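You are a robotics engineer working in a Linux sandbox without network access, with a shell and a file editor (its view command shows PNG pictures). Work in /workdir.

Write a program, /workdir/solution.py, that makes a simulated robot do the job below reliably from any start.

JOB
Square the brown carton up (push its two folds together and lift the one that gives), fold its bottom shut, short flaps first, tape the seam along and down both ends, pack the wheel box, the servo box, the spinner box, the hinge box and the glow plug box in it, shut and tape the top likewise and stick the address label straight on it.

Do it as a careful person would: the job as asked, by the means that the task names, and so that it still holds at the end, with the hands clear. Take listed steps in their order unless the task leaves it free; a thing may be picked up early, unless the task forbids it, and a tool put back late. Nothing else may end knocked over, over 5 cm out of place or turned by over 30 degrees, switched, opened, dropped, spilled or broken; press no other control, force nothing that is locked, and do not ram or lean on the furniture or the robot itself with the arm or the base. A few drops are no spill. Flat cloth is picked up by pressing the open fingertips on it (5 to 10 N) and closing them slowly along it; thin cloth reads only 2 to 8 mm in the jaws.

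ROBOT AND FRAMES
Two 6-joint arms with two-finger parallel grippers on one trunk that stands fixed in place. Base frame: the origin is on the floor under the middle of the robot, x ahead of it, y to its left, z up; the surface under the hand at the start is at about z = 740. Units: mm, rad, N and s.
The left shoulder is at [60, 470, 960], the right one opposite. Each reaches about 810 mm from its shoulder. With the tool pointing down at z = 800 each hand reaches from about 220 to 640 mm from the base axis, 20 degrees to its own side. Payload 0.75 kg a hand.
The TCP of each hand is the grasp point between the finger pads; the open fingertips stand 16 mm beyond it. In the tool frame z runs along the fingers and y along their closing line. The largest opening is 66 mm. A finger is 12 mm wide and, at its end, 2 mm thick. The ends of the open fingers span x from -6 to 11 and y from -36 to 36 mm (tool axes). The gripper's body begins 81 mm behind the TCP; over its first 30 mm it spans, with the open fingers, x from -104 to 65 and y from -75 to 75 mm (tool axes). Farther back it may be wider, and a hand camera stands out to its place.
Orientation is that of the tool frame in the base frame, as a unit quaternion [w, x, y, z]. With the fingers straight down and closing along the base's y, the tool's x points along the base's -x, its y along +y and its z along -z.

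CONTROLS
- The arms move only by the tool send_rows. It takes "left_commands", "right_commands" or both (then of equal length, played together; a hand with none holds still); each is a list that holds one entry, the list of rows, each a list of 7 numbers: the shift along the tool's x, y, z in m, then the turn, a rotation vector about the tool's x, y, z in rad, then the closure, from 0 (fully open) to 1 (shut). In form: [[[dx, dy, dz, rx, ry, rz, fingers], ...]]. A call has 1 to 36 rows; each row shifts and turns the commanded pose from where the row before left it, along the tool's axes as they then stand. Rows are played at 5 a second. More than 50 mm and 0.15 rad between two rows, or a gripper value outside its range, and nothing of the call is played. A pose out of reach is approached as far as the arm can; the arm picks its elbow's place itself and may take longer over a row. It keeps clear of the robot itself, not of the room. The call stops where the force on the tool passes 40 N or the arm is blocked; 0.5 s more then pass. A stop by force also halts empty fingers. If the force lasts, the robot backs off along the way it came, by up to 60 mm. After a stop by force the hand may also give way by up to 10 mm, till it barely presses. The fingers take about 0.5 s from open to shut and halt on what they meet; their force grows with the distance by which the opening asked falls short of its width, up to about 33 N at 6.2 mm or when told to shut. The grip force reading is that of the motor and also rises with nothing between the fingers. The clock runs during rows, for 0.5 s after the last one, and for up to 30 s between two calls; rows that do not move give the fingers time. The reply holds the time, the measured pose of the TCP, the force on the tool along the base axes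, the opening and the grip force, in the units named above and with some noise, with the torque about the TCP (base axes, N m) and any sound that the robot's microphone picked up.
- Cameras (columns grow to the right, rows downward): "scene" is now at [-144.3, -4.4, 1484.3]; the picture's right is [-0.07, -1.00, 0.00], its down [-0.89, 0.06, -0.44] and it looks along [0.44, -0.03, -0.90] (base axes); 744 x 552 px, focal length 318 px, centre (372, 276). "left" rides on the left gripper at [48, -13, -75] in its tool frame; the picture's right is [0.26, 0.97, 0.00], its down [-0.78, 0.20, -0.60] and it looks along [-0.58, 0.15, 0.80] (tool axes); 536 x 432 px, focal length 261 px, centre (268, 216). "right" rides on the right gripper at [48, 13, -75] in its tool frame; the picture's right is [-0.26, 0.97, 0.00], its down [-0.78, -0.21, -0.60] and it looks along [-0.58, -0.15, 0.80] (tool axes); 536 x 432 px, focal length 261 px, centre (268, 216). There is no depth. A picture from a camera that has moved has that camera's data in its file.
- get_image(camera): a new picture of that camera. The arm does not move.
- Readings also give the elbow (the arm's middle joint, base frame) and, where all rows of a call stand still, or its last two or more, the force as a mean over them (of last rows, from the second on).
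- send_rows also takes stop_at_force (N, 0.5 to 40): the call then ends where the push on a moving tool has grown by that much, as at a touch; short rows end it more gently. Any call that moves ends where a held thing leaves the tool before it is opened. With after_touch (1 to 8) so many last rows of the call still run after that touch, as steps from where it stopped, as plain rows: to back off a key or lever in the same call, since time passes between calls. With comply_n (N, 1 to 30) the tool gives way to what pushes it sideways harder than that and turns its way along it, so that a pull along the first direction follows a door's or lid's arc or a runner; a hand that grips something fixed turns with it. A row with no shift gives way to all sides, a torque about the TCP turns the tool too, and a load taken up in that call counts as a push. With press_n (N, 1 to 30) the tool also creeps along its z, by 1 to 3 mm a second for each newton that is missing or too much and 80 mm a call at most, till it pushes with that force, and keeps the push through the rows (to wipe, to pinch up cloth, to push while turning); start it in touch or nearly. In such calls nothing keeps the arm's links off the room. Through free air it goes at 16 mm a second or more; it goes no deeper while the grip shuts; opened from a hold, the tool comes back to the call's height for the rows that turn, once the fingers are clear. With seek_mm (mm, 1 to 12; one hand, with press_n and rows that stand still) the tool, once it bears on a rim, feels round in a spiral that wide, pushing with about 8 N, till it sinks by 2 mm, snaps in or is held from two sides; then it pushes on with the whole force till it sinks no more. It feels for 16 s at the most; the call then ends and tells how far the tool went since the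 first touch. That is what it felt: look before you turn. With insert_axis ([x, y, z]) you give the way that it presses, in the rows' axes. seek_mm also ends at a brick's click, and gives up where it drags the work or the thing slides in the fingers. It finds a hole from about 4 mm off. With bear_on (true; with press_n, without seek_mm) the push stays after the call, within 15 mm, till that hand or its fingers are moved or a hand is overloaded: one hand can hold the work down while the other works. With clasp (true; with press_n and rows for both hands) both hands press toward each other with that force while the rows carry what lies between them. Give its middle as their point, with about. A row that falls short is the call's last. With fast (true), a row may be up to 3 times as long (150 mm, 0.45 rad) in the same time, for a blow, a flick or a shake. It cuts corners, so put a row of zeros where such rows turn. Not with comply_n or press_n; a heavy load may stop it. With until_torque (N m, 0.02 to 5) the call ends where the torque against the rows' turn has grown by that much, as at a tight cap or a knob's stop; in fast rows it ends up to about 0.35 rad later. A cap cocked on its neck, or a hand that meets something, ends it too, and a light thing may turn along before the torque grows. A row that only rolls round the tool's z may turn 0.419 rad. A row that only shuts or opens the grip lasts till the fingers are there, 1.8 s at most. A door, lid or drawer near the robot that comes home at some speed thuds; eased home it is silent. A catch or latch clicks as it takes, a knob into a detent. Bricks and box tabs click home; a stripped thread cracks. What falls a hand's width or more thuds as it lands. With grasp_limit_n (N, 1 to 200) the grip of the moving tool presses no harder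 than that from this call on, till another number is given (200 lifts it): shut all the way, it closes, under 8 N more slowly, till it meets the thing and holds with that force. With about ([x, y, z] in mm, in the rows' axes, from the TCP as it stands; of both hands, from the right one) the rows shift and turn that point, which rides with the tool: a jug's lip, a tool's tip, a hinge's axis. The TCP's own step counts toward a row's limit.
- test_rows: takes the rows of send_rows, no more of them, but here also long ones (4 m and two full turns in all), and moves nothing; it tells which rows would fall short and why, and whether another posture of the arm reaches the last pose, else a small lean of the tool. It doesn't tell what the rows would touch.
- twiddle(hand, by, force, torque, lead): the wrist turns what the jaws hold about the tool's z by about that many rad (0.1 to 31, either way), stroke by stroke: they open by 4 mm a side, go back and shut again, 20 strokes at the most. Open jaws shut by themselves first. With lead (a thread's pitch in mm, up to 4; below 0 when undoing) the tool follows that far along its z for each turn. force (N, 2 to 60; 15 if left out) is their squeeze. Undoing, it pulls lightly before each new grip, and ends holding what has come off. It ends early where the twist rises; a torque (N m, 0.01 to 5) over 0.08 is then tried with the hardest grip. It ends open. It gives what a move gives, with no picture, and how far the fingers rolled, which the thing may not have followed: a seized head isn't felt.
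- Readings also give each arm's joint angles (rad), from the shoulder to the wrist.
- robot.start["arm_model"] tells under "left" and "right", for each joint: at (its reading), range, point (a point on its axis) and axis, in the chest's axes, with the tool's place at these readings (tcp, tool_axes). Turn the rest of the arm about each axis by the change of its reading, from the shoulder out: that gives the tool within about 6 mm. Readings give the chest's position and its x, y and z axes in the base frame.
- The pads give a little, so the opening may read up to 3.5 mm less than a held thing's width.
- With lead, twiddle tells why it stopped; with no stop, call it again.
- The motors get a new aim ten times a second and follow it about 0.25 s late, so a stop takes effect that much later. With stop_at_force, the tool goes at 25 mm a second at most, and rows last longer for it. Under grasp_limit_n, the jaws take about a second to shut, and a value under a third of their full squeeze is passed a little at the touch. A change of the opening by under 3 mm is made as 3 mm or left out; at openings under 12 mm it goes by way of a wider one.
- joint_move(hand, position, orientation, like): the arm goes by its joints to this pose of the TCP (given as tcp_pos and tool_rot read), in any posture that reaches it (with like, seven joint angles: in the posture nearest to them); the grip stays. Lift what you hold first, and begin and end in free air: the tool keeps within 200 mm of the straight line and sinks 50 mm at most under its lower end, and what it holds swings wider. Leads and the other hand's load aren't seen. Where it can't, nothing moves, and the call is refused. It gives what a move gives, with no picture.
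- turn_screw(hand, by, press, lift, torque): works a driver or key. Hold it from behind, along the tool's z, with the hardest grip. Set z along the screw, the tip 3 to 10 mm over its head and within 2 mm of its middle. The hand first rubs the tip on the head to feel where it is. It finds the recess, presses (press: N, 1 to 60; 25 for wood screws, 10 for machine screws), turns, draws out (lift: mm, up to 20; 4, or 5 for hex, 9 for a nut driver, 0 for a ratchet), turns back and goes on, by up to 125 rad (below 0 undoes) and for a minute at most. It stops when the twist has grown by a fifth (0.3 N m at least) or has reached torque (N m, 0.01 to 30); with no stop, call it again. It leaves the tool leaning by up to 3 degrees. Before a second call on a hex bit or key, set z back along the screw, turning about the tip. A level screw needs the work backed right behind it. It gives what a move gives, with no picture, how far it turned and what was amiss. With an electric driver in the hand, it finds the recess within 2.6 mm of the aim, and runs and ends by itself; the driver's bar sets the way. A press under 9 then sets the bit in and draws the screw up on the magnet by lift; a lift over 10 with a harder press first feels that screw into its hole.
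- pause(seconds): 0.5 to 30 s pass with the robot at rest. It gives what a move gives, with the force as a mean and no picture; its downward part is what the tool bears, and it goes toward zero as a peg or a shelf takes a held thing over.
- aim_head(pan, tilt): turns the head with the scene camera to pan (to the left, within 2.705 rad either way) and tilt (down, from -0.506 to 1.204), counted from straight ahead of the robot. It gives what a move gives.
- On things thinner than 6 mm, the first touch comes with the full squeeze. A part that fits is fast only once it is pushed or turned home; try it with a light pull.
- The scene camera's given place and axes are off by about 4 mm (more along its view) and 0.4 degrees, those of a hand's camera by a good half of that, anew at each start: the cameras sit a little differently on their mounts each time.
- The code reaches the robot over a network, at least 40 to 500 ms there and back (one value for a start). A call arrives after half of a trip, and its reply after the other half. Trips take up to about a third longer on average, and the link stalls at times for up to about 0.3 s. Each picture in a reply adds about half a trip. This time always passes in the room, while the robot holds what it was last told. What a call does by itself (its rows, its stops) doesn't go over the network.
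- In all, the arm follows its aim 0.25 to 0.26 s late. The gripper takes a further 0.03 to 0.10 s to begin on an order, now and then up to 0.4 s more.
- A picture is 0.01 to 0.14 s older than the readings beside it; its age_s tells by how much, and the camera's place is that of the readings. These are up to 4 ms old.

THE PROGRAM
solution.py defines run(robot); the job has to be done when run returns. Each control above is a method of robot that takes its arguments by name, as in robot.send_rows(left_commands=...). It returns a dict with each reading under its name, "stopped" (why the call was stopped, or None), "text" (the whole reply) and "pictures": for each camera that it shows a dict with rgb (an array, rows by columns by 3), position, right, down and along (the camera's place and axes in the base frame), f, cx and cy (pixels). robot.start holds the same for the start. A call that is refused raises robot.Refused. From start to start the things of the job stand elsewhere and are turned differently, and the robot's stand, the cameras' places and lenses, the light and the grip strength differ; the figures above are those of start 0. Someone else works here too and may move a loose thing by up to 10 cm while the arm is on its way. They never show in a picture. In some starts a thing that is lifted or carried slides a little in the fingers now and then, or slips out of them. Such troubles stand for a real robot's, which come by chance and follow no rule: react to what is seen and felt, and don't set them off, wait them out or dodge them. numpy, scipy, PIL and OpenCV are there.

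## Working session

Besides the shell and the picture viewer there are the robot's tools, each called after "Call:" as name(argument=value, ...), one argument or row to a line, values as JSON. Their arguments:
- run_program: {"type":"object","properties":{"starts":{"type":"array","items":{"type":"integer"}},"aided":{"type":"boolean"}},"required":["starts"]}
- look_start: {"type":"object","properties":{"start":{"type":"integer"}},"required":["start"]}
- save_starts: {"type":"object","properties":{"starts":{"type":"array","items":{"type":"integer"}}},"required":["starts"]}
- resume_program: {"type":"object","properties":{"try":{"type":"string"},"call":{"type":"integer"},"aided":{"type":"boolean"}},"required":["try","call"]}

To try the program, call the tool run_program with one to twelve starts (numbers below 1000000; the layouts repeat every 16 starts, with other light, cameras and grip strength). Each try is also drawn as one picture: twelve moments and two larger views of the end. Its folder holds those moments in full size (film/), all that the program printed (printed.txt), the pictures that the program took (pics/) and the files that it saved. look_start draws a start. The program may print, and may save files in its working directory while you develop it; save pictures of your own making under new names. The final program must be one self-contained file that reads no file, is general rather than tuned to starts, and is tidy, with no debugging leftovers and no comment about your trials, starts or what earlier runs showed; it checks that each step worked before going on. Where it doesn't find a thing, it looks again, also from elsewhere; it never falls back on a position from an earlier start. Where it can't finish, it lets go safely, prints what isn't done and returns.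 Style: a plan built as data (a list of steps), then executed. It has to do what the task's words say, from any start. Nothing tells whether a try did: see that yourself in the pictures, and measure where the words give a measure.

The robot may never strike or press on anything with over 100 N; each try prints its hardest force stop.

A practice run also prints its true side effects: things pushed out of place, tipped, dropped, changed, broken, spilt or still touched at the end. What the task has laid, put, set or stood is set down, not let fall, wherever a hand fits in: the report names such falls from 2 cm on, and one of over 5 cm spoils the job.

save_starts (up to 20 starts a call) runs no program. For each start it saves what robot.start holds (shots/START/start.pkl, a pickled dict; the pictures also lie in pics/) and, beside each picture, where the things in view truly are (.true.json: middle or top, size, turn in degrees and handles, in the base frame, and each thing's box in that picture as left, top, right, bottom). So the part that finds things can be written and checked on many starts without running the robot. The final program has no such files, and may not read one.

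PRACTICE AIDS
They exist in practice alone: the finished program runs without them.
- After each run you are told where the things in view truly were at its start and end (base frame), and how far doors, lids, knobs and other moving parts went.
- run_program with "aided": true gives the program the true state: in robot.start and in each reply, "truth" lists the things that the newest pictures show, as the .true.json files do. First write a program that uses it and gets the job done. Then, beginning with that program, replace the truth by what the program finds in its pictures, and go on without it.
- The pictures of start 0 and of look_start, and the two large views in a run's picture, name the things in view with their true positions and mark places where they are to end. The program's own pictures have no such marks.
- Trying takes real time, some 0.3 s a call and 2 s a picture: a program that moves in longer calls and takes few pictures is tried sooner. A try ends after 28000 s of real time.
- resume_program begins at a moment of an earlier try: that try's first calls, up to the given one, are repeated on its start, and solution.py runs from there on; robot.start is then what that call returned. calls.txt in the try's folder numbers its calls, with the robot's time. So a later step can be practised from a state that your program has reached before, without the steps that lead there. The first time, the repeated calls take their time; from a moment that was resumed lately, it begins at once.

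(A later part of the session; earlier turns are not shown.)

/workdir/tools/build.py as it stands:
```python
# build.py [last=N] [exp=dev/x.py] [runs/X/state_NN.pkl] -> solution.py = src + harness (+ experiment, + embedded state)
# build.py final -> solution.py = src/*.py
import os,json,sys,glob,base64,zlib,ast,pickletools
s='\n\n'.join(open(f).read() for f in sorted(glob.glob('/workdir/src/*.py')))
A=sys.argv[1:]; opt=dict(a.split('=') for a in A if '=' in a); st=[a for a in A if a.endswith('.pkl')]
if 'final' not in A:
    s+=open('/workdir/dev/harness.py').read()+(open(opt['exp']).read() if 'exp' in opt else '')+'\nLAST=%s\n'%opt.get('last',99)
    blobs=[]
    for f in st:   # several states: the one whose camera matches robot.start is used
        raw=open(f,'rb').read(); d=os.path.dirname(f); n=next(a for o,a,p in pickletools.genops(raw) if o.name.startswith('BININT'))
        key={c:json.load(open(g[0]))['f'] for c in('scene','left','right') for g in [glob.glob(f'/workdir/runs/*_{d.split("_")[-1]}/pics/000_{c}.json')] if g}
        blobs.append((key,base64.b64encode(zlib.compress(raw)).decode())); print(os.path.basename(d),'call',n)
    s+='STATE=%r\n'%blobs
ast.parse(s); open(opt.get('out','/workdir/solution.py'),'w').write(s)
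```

```bash
cd /workdir && ls && wc -l src/* && cat tools/dry.py && cat tools/dryall
```

```text
dev
pics
runs
shots
solution.py
src
start0
tools
v
   640 src/10_core.py
   378 src/20_sight.py
   138 src/30_finders.py
   196 src/40_cell.py
   325 src/50_carton.py
   215 src/60_tape.py
   211 src/70_boxes.py
   116 src/80_label.py
    72 src/90_plan.py
  2291 total
# dry.py [layouts...]: kinematic dry run of the plan with perfect perception; prints chosen ways and troubles
import sys,os,pickle,subprocess,time
sys.path.insert(0,'/workdir/tools'); from surv import load,MATS,START
subprocess.run(['python3','/workdir/tools/build.py','out=/tmp/dry_%d.py'%os.getpid()]); os.chdir('/tmp')
G={'__name__':'sol'}; exec(open('/tmp/dry_%d.py'%os.getpid()).read(),G); globals().update({k:v for k,v in G.items() if k not in('load','__name__')})
LOG=[]; G['log']=lambda *a:LOG.append(' '.join(map(str,a))); G['save']=lambda *a:None
def put(a,q): a.aim=a.joints=np.array(q); a.read_pose=a.ideal(q)
def play(self,tracks,widths=None):
    n=max(len(t) for t in tracks.values()); self.robot.t+=n*.2+.8
    for a,t in tracks.items():
        t=np.array(t); j=np.abs(np.diff(t,axis=0,prepend=[a.aim])).max()
        if j>.9: LOG.append(f'   JUMP {a.side} {j:.2f}')
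        put(a,t[-1]); w=(widths or {}).get(a)
        if w is not None:
            a.width=min(66,float(np.ravel(w)[-1]))
            if a.width==0 and n==4:
                tip=apply(a.goal,TIP); a.width=2.5
                for k,(f,lie) in self.boxes.items():
                    if norm(tip-f[:3,3])<45: a.width=lie[int(abs(a.goal[:3,1]@f[:3,1])>.7)]-2
                if norm(tip-apply(self.gun,HELD_AT))<30: a.width=21.6
def call(self,c,**k):
    self.heard=''
    self.robot.t+=k.get('seconds',0)
def byj(self,a,q): put(a,q); LOG.append('   joint_move '+a.side); self.robot.t+=2
Body.play=play; Body.call=call; Body.go_by_joints=byj; Body.settle=lambda *a,**k:None
Cell.look=lambda s,a=None:None; Cell.see_carton=lambda s,*a:s.carton; Cell.carton_stays=lambda s:True
Cell.see_box=Cell.see_gun=Cell.see_label=lambda *a:None; Cell.box_in=lambda s,v,n,r:s.boxes[n]
G["shows_tape"]=lambda *a,**k:True; G["find_gun"]=G["find_label"]=lambda *a:None
_ch=Body.choose
def why(self,action,**det):
    try: return _ch(self,action,**det)
    except Trouble:
        make,sides,width,touched,shared,options=action; arms=[getattr(self,k) for k in sides]; obstacles=self.obstacles(*touched)
        for _,common in shared[:2]:
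          for a in arms:
            for _,o in options[:int(os.environ.get('N',6))]:
                run=make(self,a,**o,**common,**det); W=a.ways(run)
                if not run: continue
                if W: LOG.append(f'  why {a.side[0]} {o} '+' | '.join('awk %.0f '%w+str({k:round(v) for k,v in self.gaps(a,t,width,obstacles,[self.other(a).aim] if len(arms)==1 else ()).items() if v<0}) for w,t in W)); continue
                bad=[i for i,p in enumerate(run) if not a.postures(p)]
                if bad: LOG.append(f'  why {a.side[0]} {o} out of reach at {bad}'); continue
                out=[]
                for q in a.postures(run[0]):
                    q=wrap(q); dense=run[:1]+[blend(x,y,k/3) for x,y in zip(run,run[1:]) for k in(1,2,3)]
                    for i,p in enumerate(dense):
                        q=min([q+wrap(k-q) for k in a.postures(p)] or [q*9],key=lambda k:np.abs(k-q).sum())
                        if a.slack(q)<.02: out.append(f'limit at {i/3:.1f} {q.round(2).tolist()}'); break
                LOG.append(f'  why {a.side[0]} {o} {out}')
        raise
Body.choose=why
def layout(n):
    from lay import things
    try: T=load(n)[2]
    except Exception: T={**load({7:2,11:2,13:2}[n])[2],**things(n)}
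    S=START(n)
    class Rb: start=S; Refused=KeyError; n=0; t=0; k=0
    c=Cell(Rb()); c.mat=on_bench(*MATS[n],0); t=things(n)['brown carton']
    c.carton=Carton('lying',(*(vec(*t['centre'])+75*heading(rad(t['yaw'])))[:2],rad(t['yaw']+90)),FLAT)
    for k in BOXES: c.boxes[k]=on_bench(*things(n)[k]['centre'][:2],rad(things(n)[k]['yaw'])),BOXES[k][0]
    t=T.get('blue tape gun',{}); c.gun=pose(t['handles'][0],rot_z(rad(t['yaw']))) if 'handles' in t and n not in(7,11,13) else pose(vec(*MATS[n],0)+(-53,-458,769),rot_z(rad(5)))
    c.gun_place=c.gun; t=T['address label']; c.label=pose(t['centre'],rot_z(rad(t['yaw']+90))); c.park(); return c
if __name__=='__main__':
  first,last=eval(os.environ.get('STEPS','2,99')); LIM=float(os.environ.get('LIM',9))
  for n in map(int,sys.argv[1:]) if sys.argv[1:] else range(16):
    c=layout(n); t0=time.process_time(); print(f'##### {n} mat',MATS[n],'gun',plan_of(c.gun).round(1)); 
    for k,s in list(enumerate(PLAN))[first:last]:
        LOG.clear(); t1=time.process_time(); ok=True
        try:
            s.act(c,*s.details)
            if s.act is mend_tape and not s.check(c): print('no peek')
        except Trouble: ok=False
        for l in LOG:
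            if not l.startswith('   way') or float(l.split('cost ')[1].split()[0])>LIM: print(k,l.replace("'","").replace('array',''))
        if not ok: break
    print('   sim %.0fs cpu %.0fs'%(c.robot.t,time.process_time()-t0))
#!/bin/bash
cd /workdir/tools; (python3 dry.py 0 1 2 3 4 5 6 7 > /tmp/a.txt 2>&1 &  python3 dry.py 8 9 10 11 12 13 14 15 > /tmp/b.txt 2>&1; wait); cat /tmp/a.txt /tmp/b.txt | grep -v 'joint_move\|deepest\|work_with_the_gun' | sed 's/  */ /g; s/, name: .*} cost/} cost/' | cut -c1-190
```

```bash
cd /workdir && cat src/10_core.py
```

```text
from collections import namedtuple
from copy import copy
from itertools import product

import cv2
import numpy as np
from scipy.optimize import least_squares
from scipy.spatial import cKDTree
from scipy.spatial.transform import Rotation

# Lengths are in mm, angles in rad unless a name or call says degrees. A pose is a 4x4 matrix.

PI = np.pi
X, Y, Z = np.eye(3)
rad, deg = np.radians, np.degrees
norm = np.linalg.norm

BENCH = 740.0


class Trouble(Exception):
    """A step cannot be carried out or has not worked."""


class Mishap(Trouble):
    """The same, with the hands among the things, so that they have to go back the way they came."""


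class Slip(Trouble):
    """What a hand held has left its fingers, and may now lie where the hand came from."""


# ---------------------------------------------------------------- geometry

def vec(*values):
    return np.array(values, float)


def unit(v):
    return np.asarray(v, float) / norm(v)


def wrap(angle, period=2 * PI):
    return (angle + period / 2) % period - period / 2


def rot(turn):
    return cv2.Rodrigues(np.asarray(turn, float))[0]


def rot_x(a):
    c, s = np.cos(a), np.sin(a)
    return np.array([[1, 0, 0], [0, c, -s], [0, s, c]])


def rot_y(a):
    c, s = np.cos(a), np.sin(a)
    return np.array([[c, 0, s], [0, 1, 0], [-s, 0, c]])


def rot_z(a):
    c, s = np.cos(a), np.sin(a)
    return np.array([[c, -s, 0], [s, c, 0], [0, 0, 1]])


def turn_of(matrix):
    return Rotation.from_matrix(matrix[:3, :3]).as_rotvec()


def pose(place=(0, 0, 0), axes=np.eye(3)):
    result = np.eye(4)
    result[:3, :3], result[:3, 3] = axes, place
    return result


def inverse(p):
    return pose(-p[:3, :3].T @ p[:3, 3], p[:3, :3].T)


def apply(p, points):
    return np.asarray(points, float) @ p[:3, :3].T + p[:3, 3]


def shifted(p, by):
    return pose(p[:3, 3] + by, p[:3, :3])


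def turned(p, turn, about):
    return pose(about, rot(turn)) @ pose(-np.asarray(about, float)) @ p


def blend(a, b, share):
    return pose(a[:3, 3] + share * (b[:3, 3] - a[:3, 3]), a[:3, :3] @ rot(share * turn_of(inverse(a) @ b)))


def gap(a, b):
    """Distance and angle between two poses."""
    return norm(a[:3, 3] - b[:3, 3]), norm(turn_of(inverse(a) @ b))


def between(keys, parts=4):
    """Rows of numbers in even steps from each key row to the next."""
    keys = np.array(keys, float)
    return [keys[0]] + [a + (b - a) * (k + 1) / parts for a, b in zip(keys, keys[1:]) for k in range(parts)]


def heading(angle):
    return vec(np.cos(angle), np.sin(angle), 0)


def yaw_of(v):
    return np.arctan2(v[1], v[0])


def tool_axes(along, x=None, y=None):
    """Tool axes with the fingers along a direction, and its x or its y as near as can be to a given one."""
    z = unit(along)
    x = unit(np.cross(y, z)) if x is None else unit(x - z * (x @ z))
    return np.column_stack([x, np.cross(z, x), z])


def tool_at(point, axes, tip=(0, 0, 0)):
    """The tool pose that puts a point of the tool (given in its own frame) at a point in the room."""
    return pose(point - axes @ np.asarray(tip, float), axes)


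def spins(angles, axis):
    """Rotation matrices about one base axis, for an array of angles."""
    i, j = (axis + 1) % 3, (axis + 2) % 3
    m = np.zeros(angles.shape + (3, 3))
    m[..., axis, axis], m[..., i, i], m[..., j, j] = 1, np.cos(angles), np.cos(angles)
    m[..., j, i], m[..., i, j] = np.sin(angles), -np.sin(angles)
    return m


def box_distance(frame, half, points):
    """Signed distance of points from a box."""
    beyond = np.abs(apply(inverse(frame), points)) - half
    return norm(np.maximum(beyond, 0), axis=-1) + np.minimum(beyond.max(-1), 0)


def block(low, high, frame=np.eye(4)):
    """A box as its frame and half sizes, from two opposite corners in some frame."""
    return frame @ pose((vec(*high) + low) / 2), (vec(*high) - low) / 2


# ---------------------------------------------------------------- one arm

STAND = block((-420, -900, 0), (178, 900, 833))
UPPER_ARM, FOREARM, HAND = vec(59.55, 0, 300), 300.0, 199.75
JOINT_LOW = vec(-3.054, -1.815, 0.035, -3.054, -1.832, -3.054)
JOINT_HIGH = vec(3.054, 1.221, 3.106, 3.054, 2.199, 3.054)
FULL_OPENING = 66.0


def hand_balls(width):
    """Balls (x, y, z, radius in the tool frame) that cover a hand."""
    fingers = [(2, side * (width / 2 + out), z, radius) for side in (1, -1)
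               for out, z, radius in ((1, 11, 9), (5, -8, 14), (10, -33, 20), (14, -61, 27))]
    rail = [(x, y, -96, 25) for x in (-12, 17) for y in (-57, -19, 19, 57)]
    cameras = [(-82, 0, -112, 40), (-45, 0, -120, 26), (48, 0, -85, 28)]
    return np.array(fingers + rail + cameras + [(0, 0, z, 42) for z in (-135, -170, -200)], float)


class Arm:
    """Kinematics, calibration and friction model of one arm. Joint vectors are as the motors read them."""

    def __init__(self, side, start):
        self.side = side
        self.sign = 1 if side == 'right' else -1
        self.shoulder = vec(*start['arm_model'][side]['point'][1]) + vec(*start['chest position']).round()
        self.errors = np.zeros(18)  # joint zeros (6), base shift and turn (6), camera shift and turn (6)
        self.take(start)
        self.restart()
        self.closure = 0.0
        self.hold(None)

    def take(self, reply):
        w, x, y, z = reply[self.side + '_tool_rot']
        self.read_pose = pose(reply[self.side + '_tcp_pos'], Rotation.from_quat([x, y, z, w]).as_matrix())
        self.joints = np.delete(reply[self.side + '_joint angles'], 2)
        self.width, self.force = reply[self.side + '_width'], vec(*reply[self.side + '_ft_force'])

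    def hold(self, name, grasp=np.eye(4), balls=(), way_back=()):
        """Notes what the hand carries: the tool's pose and covering balls (x, y, z, radius) in the thing's frame,
        and the poses by which it is put back, the last of them after the fingers have opened."""
        self.held, self.grasp, self.load, self.way_back = name, grasp, np.reshape(balls, (-1, 4)), list(way_back)
        self.girth = self.width

    def restart(self):
        """The commanded pose has become the measured one."""
        self.commanded = self.read_pose.copy()
        self.aim = self.joints.copy()
        self.lean = np.zeros(6)
        self.trim = np.zeros(6)

    def chain(self, q):
        """Elbow, wrist and tool pose of the ideal arm."""
        s = self.sign
        upper = rot_z(s * q[0]) @ rot_y(q[1])
        fore = upper @ rot_y(q[2])
        elbow = self.shoulder + upper @ UPPER_ARM
        wrist = elbow + FOREARM * fore[:, 2]
        axes = fore @ rot_z(s * q[3]) @ rot_y(q[4]) @ rot_z(s * q[5])
        return elbow, wrist, pose(wrist + HAND * axes[:, 2], axes)

    def ideal(self, q):
        return self.chain(q)[2]

    def balls(self, q, width=None):
        """Centres and radii of balls that cover the arm and its load, for an array of joint vectors."""
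        q, s = q + self.errors[:6], self.sign
        upper = spins(s * q[..., 0], 2) @ spins(q[..., 1], 1)
        fore = upper @ spins(q[..., 2], 1)
        axes = fore @ spins(s * q[..., 3], 2) @ spins(q[..., 4], 1) @ spins(s * q[..., 5], 2)
        above = self.shoulder + vec(0.5, 0.75, 1)[:, None] * (upper @ UPPER_ARM)[..., None, :]
        links = above[..., -1:, :] + np.linspace(60, FOREARM, 5)[:, None] * fore[..., None, :, 2]
        load = np.c_[apply(inverse(self.grasp), self.load[:, :3]), self.load[:, 3]]
        hand = np.vstack([hand_balls(self.width if width is None else width), load])
        held = links[..., -1:, :] + (hand[:, :3] + HAND * Z) @ np.swapaxes(axes, -1, -2)
        centres = apply(self.base_error(self.errors), np.concatenate([above, links, held], -2))
        return centres, np.r_[[48] * 3, [40] * 5, hand[:, 3]]

    def base_error(self, errors):
        return shifted(turned(np.eye(4), errors[9:12], self.shoulder), errors[6:9])

    def true(self, q, errors=None):
        errors = self.errors if errors is None else errors
        return self.base_error(errors) @ self.ideal(q + errors[:6])

    @property
    def at(self):
        """Where the tool truly is."""
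        return self.true(self.joints) @ inverse(self.ideal(self.joints)) @ self.read_pose

    @property
    def goal(self):
        """Where the tool is meant to be."""
        return self.true(self.aim)

    def postures(self, target):
        """The joint vectors (wrist bent one way or the other) that put the tool at a true pose."""
        p, s = inverse(self.base_error(self.errors)) @ target, self.sign
        w = p[:3, 3] - HAND * p[:3, 2] - self.shoulder
        upper = norm(UPPER_ARM)
        cosine = (w @ w - upper ** 2 - FOREARM ** 2) / (2 * upper * FOREARM)
        if abs(cosine) > 0.995:
            return []
        bend, kink = np.arccos(cosine), np.arctan2(UPPER_ARM[0], UPPER_ARM[2])
        slope = np.arctan2(np.hypot(w[0], w[1]), w[2])
        lift = slope - np.arctan2(FOREARM * np.sin(bend), upper + FOREARM * np.cos(bend)) - kink
        m = (rot_z(yaw_of(w)) @ rot_y(lift + bend + kink)).T @ p[:3, :3]
        return [vec(s * yaw_of(w), lift, bend + kink, s * np.arctan2(k * m[1, 2], k * m[0, 2]),
                    k * np.arccos(np.clip(m[2, 2], -1, 1)), s * np.arctan2(k * m[2, 1], -k * m[2, 0]))
                - self.errors[:6] for k in (1, -1)]

    @staticmethod
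    def slack(q):
        return min((q - JOINT_LOW).min(), (JOINT_HIGH - q).min())

    def follow(self, poses, q=None):
        """The joints along a run of true poses, or None where the arm cannot follow it."""
        q, track = self.aim if q is None else q, []
        for p in poses:
            options = [q + wrap(option - q) for option in self.postures(p)]
            if not options:
                return None
            q = min(options, key=lambda option: np.abs(option - q).sum())
            if self.slack(q) < 0.02:
                return None
            track.append(q)
        return track

    def ways(self, poses):
        """The joint tracks by which the arm can follow a run of true poses, each with how awkward it is."""
        if not poses or not all(self.postures(p) for p in poses):
            return []
        dense = poses[:1] + [blend(a, b, k / 3) for a, b in zip(poses, poses[1:]) for k in (1, 2, 3)]
        tracks = filter(None, (self.follow(dense, wrap(q)) for q in self.postures(poses[0])))
        return [(self.awkwardness(np.array(track)), np.array(track)) for track in tracks]

    def awkwardness(self, track):
        travel = np.abs(np.diff(track, axis=0, prepend=[self.aim])).sum()
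        cramped, straight = 0.25 - self.slack(track), 0.35 - np.abs(track[:, 4]).min()
        stretched = 0.55 - track[:, 2].min()
        return 0.3 * travel + 30 * max(0, cramped) + 30 * max(0, straight) + 15 * max(0, stretched)

    def command_for(self, q):
        """Aims at these joints; returns the joints to command, given that each trails by its friction."""
        self.lean = np.clip(self.lean + (q - self.aim) / 0.0015, -1, 1)
        self.aim = q
        reach = norm((self.chain(q)[1] - self.shoulder)[:2])
        rising = vec(-3, 2, 0, -3, -2, -4)
        falling = vec(2, 18 + 0.048 * reach, 15, 4, 4.5, 2)
        lag = (rising + falling + self.lean * (rising - falling)) / 2000
        return np.clip(q - lag - self.trim, JOINT_LOW + 0.004, JOINT_HIGH - 0.004)


# ---------------------------------------------------------------- both arms and the head

ROW_TIME, ROWS_PER_CALL = 0.2, 36
MARGIN = 25.0


def closure_for(width):
    return float(np.clip(1 - width / FULL_OPENING, 0, 1))


def choices(**values):
    """All combinations of some named values, each with a handicap that grows the later its values are listed."""
    combinations = product(*(enumerate(listed) for listed in values.values()))
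    table = [(sum(rank for rank, _ in combination), dict(zip(values, (value for _, value in combination))))
             for combination in combinations]
    return sorted(table, key=lambda entry: entry[0])


# Something that one hand does, or two in step. make(cell, arm, **option) gives a hand's run of poses; two hands take
# the same of the shared options. On their way the hands keep clear of all that they are not meant to touch.
Motion = namedtuple('Motion', 'make sides width touched shared options')
# One way for an arm to make a motion: the option taken, its run of poses, its joint track and what it costs.
Way = namedtuple('Way', 'option run track cost')
BOTH = 'left right'


def motion(sides, width, touched=('carton',), shared=choices(), **options):
    return lambda make: Motion(make, sides.split(), width, touched, shared, choices(**options))


def legs(ways, first, last=None):
    """Part of each arm's run."""
    return {arm: way.run[first:last] for arm, way in ways.items()}


class Body:
    """Moves the arms to true poses."""

    def __init__(self, robot):
        self.robot = robot
        self.left, self.right = Arm('left', robot.start), Arm('right', robot.start)
        self.arms = (self.left, self.right)
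        self.heard = ''
        self.trail = []  # each arm's joints and closure, row by row, since the hands were last in free air

    def surroundings(self):
        return {'bench': block((-500, -1500, 0), (1300, 1500, BENCH - 20)), 'own stand': STAND,
                'own head': block((-320, -150, 1380), (-60, 150, 1600))}

    def obstacles(self, *touched):
        """Everything known that the hands have to keep clear of, as boxes by name."""
        return {name: box for name, box in self.surroundings().items() if name not in touched}

    def other(self, arm):
        return self.left if arm is self.right else self.right

    def call(self, control, **arguments):
        try:
            reply = getattr(self.robot, control)(**arguments)
        except self.robot.Refused as refusal:
            raise Trouble(f'{control} was refused: {refusal}')
        self.heard = reply.get('heard') or ''
        if 'left_tcp_pos' in reply:
            for arm in self.arms:
                arm.take(reply)
        return reply

    def wait(self, seconds):
        self.call('pause', seconds=seconds)

    def go_by_joints(self, arm, q):
        target = arm.ideal(q)
        x, y, z, w = Rotation.from_matrix(target[:3, :3]).as_quat().tolist()
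        reply = self.call('joint_move', hand=arm.side, position=target[:3, 3].tolist(), orientation=[w, x, y, z],
                          like=np.insert(q, 2, 0).tolist())
        arm.restart()
        self.trail = []
        if reply['stopped']:
            raise Trouble(f"the {arm.side} arm was stopped: {reply['stopped']}")
        arm.commanded = target

    def anchor(self, arm):
        """Makes the commanded pose known again, with the hand in free air."""
        self.go_by_joints(arm, arm.joints - vec(0, 0.015, 0.005, 0, 0, 0))

    def play(self, tracks, widths=None):
        """Plays joint tracks, one entry a row."""
        count = max(len(track) for track in tracks.values())
        tracks = {arm: list(track) + [track[-1]] * (count - len(track)) for arm, track in tracks.items()}
        poses, closures, strides, before = {}, {}, [], {arm: (arm.aim, arm.closure) for arm in self.arms}
        for arm, track in tracks.items():
            strides.append(np.abs(np.diff(track, axis=0, prepend=[arm.aim])).max(1))
            poses[arm] = [arm.commanded] + [arm.ideal(arm.command_for(q)) for q in track]
            width = (widths or {}).get(arm)
            closures[arm] = ([arm.closure] * count if width is None else
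                             [closure_for(w) for w in np.broadcast_to(width, count)])
        trail = [before] + [{**before, **{arm: (tracks[arm][i], closures[arm][i]) for arm in tracks}} for i in range(count)]
        rows = {arm: [] for arm in tracks}
        for i in range(count):
            steps = [gap(p[i], p[i + 1]) for p in poses.values()]
            parts = int(max(*(max(d / 49, a / 0.147) for d, a in steps), np.max(strides, 0)[i] / 0.28)) + 1
            for arm, p in poses.items():
                for k in range(parts):
                    step = inverse(blend(p[i], p[i + 1], k / parts)) @ blend(p[i], p[i + 1], (k + 1) / parts)
                    rows[arm].append([*(step[:3, 3] / 1000).tolist(), *turn_of(step).tolist(), closures[arm][i]])
        for first in range(0, len(rows[arm]), ROWS_PER_CALL):
            commands = {arm.side + '_commands': [rows[arm][first:first + ROWS_PER_CALL]] for arm in tracks}
            reply = self.call('send_rows', **commands)
            for arm in tracks:
                arm.closure = commands[arm.side + '_commands'][0][-1][6]
            stop = reply['stopped'] or next((key for key in reply if 'out of reach' in key), None)
            if stop:
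                for arm in tracks:
                    arm.restart()
                reached = np.argmin([sum(norm(row[arm][0] - arm.joints) for arm in tracks) for row in trail])
                self.trail += trail[:reached + 1]
                raise (Slip if 'left the tool' in stop else Mishap)(f'a move was cut short: {stop}')
        self.trail += trail
        for arm in tracks:
            arm.commanded = poses[arm][-1]

    def retrace(self):
        """Undoes what the hands, fingers and all, have done since they were last in free air."""
        trail = self.trail[::-1]
        for arm in self.arms:
            self.anchor(arm)
        if trail:
            self.play({arm: [row[arm][0] for row in trail] for arm in self.arms},
                      {arm: [FULL_OPENING * (1 - row[arm][1]) for row in trail] for arm in self.arms})
        for arm in self.arms:
            if arm.closure < 1:
                arm.hold(None)

    def withdraw(self):
        """Opens the hands a little, and draws them straight back and then up, as far as there is room."""
        for arm in self.arms:
            arm.hold(None)
            self.anchor(arm)
        self.grip({arm: max(arm.width, 20) for arm in self.arms})
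        for arm in self.arms:
            for length, height in product((60, 30, 0), (280, 200, 120)):
                back = shifted(arm.goal, -length * arm.goal[:3, 2])
                route = [back, shifted(back, max(0, BENCH + height - back[2, 3]) * Z)]
                track = arm.follow(route)
                if track and min(self.gaps(arm, np.array(track), None, self.obstacles('carton'), ()).values()) > -12:
                    self.move({arm: route}, speed=100)
                    break

    def move(self, routes, speed=150, widths=None, dwell=0):
        """Follows routes of true poses in straight lines, the arms keeping step.
        The speed, and a hand's width, is one number or one for each pose of the route."""
        routes = {arm: [arm.goal] + (route if isinstance(route, list) else [route]) for arm, route in routes.items()}
        poses, done = {arm: [] for arm in routes}, []
        count = max(len(route) for route in routes.values()) - 1
        for i, pace in enumerate(np.broadcast_to(speed, count)):
            ends = {arm: (route[min(i, len(route) - 1)], route[min(i + 1, len(route) - 1)])
                    for arm, route in routes.items()}
            time = max(max(d / pace, a / 0.65) for d, a in (gap(*leg) for leg in ends.values()))
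            shares = np.linspace(0, 1, max(1, int(np.ceil(time / ROW_TIME - 0.05))) + 1)[1:]
            done += list(i + shares)
            for arm, leg in ends.items():
                poses[arm] += [blend(*leg, share) for share in shares]
        tracks = {arm: arm.follow(poses[arm]) for arm in routes}
        for arm, track in tracks.items():
            if track is None:
                raise Mishap(f'the {arm.side} arm cannot reach {routes[arm][-1][:3, 3].round()}')
        widths = {arm: np.interp(done + done[-1:] * dwell, 1 + np.arange(np.size(w)), np.ravel(w))
                  for arm, w in (widths or {}).items()}
        self.play({arm: track + [track[-1]] * dwell for arm, track in tracks.items()}, widths)

    def grip(self, widths, rows=4):
        self.play({arm: [arm.aim] * rows for arm in widths}, widths)

    def settle(self, *arms, within=1.2, tries=2):
        """Works off what is left between where the hands are and where they are meant to be."""
        for _ in range(tries):
            off = [arm for arm in arms if gap(arm.at, arm.goal)[0] > within]
            if not off:
                return
            for arm in off:
                miss = arm.joints - arm.aim
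                moved = np.abs(miss) > 0.0012
                same_way = moved & (np.sign(-miss) == np.sign(arm.lean))
                arm.trim = np.clip(arm.trim + np.where(same_way, miss, 0), -0.06, 0.06)
                arm.lean = np.where(moved, np.sign(-miss), arm.lean)
            self.play({arm: [arm.aim] * 2 for arm in off})

    def gaps(self, arm, track, width, obstacles, others):
        """How near an arm's track comes to each obstacle, and to the other arm on its track."""
        centres, radii = arm.balls(track, width)
        gaps = {name: (box_distance(*box, centres) - radii).min() for name, box in obstacles.items()}
        if len(others):
            far_centres, far_radii = self.other(arm).balls(np.array(others), width)
            spans = norm(centres[::3, :, None] - far_centres[::3, None], axis=-1) - radii[:, None] - far_radii
            gaps['other arm'] = spans.min()
        return gaps

    def best_way(self, arm, make, options, width, obstacles, others=()):
        """Of the runs that the options give, the one that suits the arm best and leaves it most room."""
        best = None
        for handicap, option in options:
            if best and handicap + 1 > best.cost:
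                break
            run = make(self, arm, **option)
            for awkwardness, track in arm.ways(run):
                gaps = vec(*self.gaps(arm, track, width, obstacles, others).values())
                cost = handicap + awkwardness + 0.4 * np.maximum(0, 12 - gaps).sum()
                if gaps.min() > -12 and (best is None or cost < best.cost):
                    best = Way(option, run, track, cost)
        return best

    def weigh(self, action, **details):
        """The least cost at which a motion can be made, and each arm's way in it."""
        arms, obstacles = [getattr(self, side) for side in action.sides], self.obstacles(*action.touched)
        least, best = np.inf, None
        for handicap, common in action.shared:
            if handicap + 2 > least:
                break
            ways, others = {}, [self.other(arms[0]).aim] if len(arms) == 1 and 'other arm' not in action.touched else ()
            for arm in arms:
                options = [(rank, {**option, **common, **details}) for rank, option in action.options]
                way = self.best_way(arm, action.make, options, action.width, obstacles, others)
                if not way:
                    break
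                ways[arm], others = way, way.track
            cost = handicap + sum(way.cost for way in ways.values())
            if len(ways) == len(arms) and cost < least:
                least, best = cost, ways
        return least, best

    def choose(self, action, **details):
        ways = self.weigh(action, **details)[1]
        if not ways:
            raise Trouble(f'no way is found for the {action.make.__name__.replace("_", " ")}')
        return ways

    def supposing(self, **changes):
        """A copy to plan with, in which some things are otherwise."""
        supposed = copy(self)
        vars(supposed).update(changes)
        return supposed

    def visit(self, targets, widths=None):
        """Swings each hand that can get there to the best of some poses. Returns the arms that went."""
        ways = {arm: self.best_way(arm, lambda *_, target: [target], choices(target=poses), None, self.obstacles())
                for arm, poses in targets.items()}
        ways = {arm: way for arm, way in ways.items() if way}
        if ways:
            self.trail = []
            self.swing(ways, widths)
        return list(ways)

    def pinch(self, name, widths, tolerance):
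        """Shuts hands on a thing, of which each is to find a known width between its fingers."""
        self.grip(dict.fromkeys(widths, 0))
        if any(abs(arm.width - width) > tolerance for arm, width in widths.items()):
            raise Mishap(f'the fingers have missed the {name}')

    def make_sure_of(self, arm):
        """Checks, in free air, that a hand still has what it took."""
        name = arm.held
        if arm.width < arm.girth - 6:
            arm.hold(None)
            raise Trouble(f'the {name} has slipped out of the fingers')

    def put_back(self, arm):
        """Sets down what a hand holds where it was taken from."""
        route, ways = arm.way_back, arm.ways(arm.way_back)
        if not ways:
            raise Trouble(f'no way is found to put the {arm.held} back')
        cost, track = min(ways, key=lambda way: way[0])
        self.trail = []
        self.swing({arm: Way(None, route, track, cost)})
        self.move({arm: route[1:-1]}, speed=np.linspace(160, 90, len(route) - 2), dwell=1)
        self.grip({arm: arm.girth + 18})
        arm.hold(None)
        self.move({arm: route[-1]})

    def detour(self, arm, end, others):
        """A short, smooth curve of joint vectors to the end that keeps clear of everything known."""
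        boxes = [*self.obstacles().values(), block((-500, -1500, 0), (1300, 1500, BENCH + 55))]
        far_centres, far_radii = self.other(arm).balls(np.array(others))
        far = cKDTree(far_centres.reshape(-1, 3))

        def clearance(q):
            centres, radii = arm.balls(q)
            spans, which = far.query(centres, distance_upper_bound=150)
            gaps = [spans - np.take(far_radii, which, mode='wrap')] + [box_distance(*box, centres) for box in boxes]
            return np.stack([(each - radii).min(-1) for each in gaps], -1)

        s = np.linspace(0, 1, 33)[:, None]
        straight = arm.aim + s * (end - arm.aim)
        bumps = np.hstack([3 * s * (1 - s) ** 2, 3 * s ** 2 * (1 - s)])
        first, last = clearance(straight[[0, -1]])
        rise = min(150, 0.5 * norm(arm.balls(end)[0] - arm.balls(arm.aim)[0], axis=1).mean())
        wanted = np.minimum(MARGIN, np.minimum(first + rise * s, last + rise * (1 - s)))

        def judge(bends):
            curves = straight + bumps @ bends
            short = np.maximum(0, wanted - clearance(curves)).max(-1)
            beyond = np.maximum(0, np.maximum(JOINT_LOW + 0.02 - curves, curves - JOINT_HIGH + 0.02))
            length = norm(np.diff(curves, axis=1) * (2, 2, 1.5, 1, 1, 1), axis=2).sum(1)
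            return length + 0.04 * short.sum(1) + 0.1 * short.max(1) + 50 * beyond.sum((1, 2)), short.max(1)

        dice = np.random.default_rng(0)
        best = np.zeros((2, 6))
        for spread in (0.3, 0.7, 1.2):
            if judge(best[None])[1][0] < 6:
                return straight + bumps @ best
            middle, scatter = np.tile(vec(0, -0.3, -0.1, 0, 0, 0), (2, 1)), np.full((2, 6), spread)
            for _ in range(8):
                bends = np.concatenate([[best], middle + scatter * dice.normal(size=(31, 2, 6))])
                elite = bends[np.argsort(judge(bends)[0])[:6]]
                best, middle, scatter = elite[0], elite.mean(0), 0.5 * scatter + 0.5 * elite.std(0)
        if judge(best[None])[1][0] > MARGIN - 6:
            raise Trouble(f'the {arm.side} arm finds no free way to {arm.true(end)[:3, 3].round()}')
        return straight + bumps @ best

    def swing(self, ways, widths=None, speed=240, turning=0.7):
        """Goes through free air to where each arm's way begins. Empty hands open to their widths meanwhile."""
        tracks, widths = {}, {arm: width for arm, width in (widths or {}).items() if not arm.held}
        for arm, way in ways.items():
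            other = self.other(arm)
            others = tracks.get(other, [other.aim, ways[other].track[0] if other in ways else other.aim])
            curve = self.detour(arm, way.track[0], others)
            poses = [arm.ideal(q) for q in curve]
            steps = np.array([gap(a, b) for a, b in zip(poses, poses[1:])]) / (speed, turning)
            times = np.maximum(steps.max(1), np.abs(np.diff(curve, axis=0)).max(1) / (1.7 * turning))
            clock = np.r_[0, np.cumsum(times + 1e-6)]
            ticks = np.linspace(0, clock[-1], int(np.ceil(clock[-1] / ROW_TIME)) + 1)
            tracks[arm] = np.column_stack([np.interp(ticks, clock, joint) for joint in curve.T])
        for arm, track in tracks.items():
            straight = np.flatnonzero(np.abs(track[:, 4]) < 0.25)
            if len(straight) and track[:, 4].min() < 0 < track[:, 4].max():
                # Rows cannot lead a wrist through its straight position, so the robot's joint move does that stretch.
                self.play({arm: track[:straight[0] + 1]}, widths)
                self.go_by_joints(arm, track[straight[-1]])
                tracks[arm] = track[straight[-1]:]
        self.play({arm: track[min(1, len(track) - 1):] for arm, track in tracks.items()}, widths)
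        for arm in ways:
            if np.abs(arm.joints - arm.aim).max() > 0.3:
                self.go_by_joints(arm, arm.aim)
```

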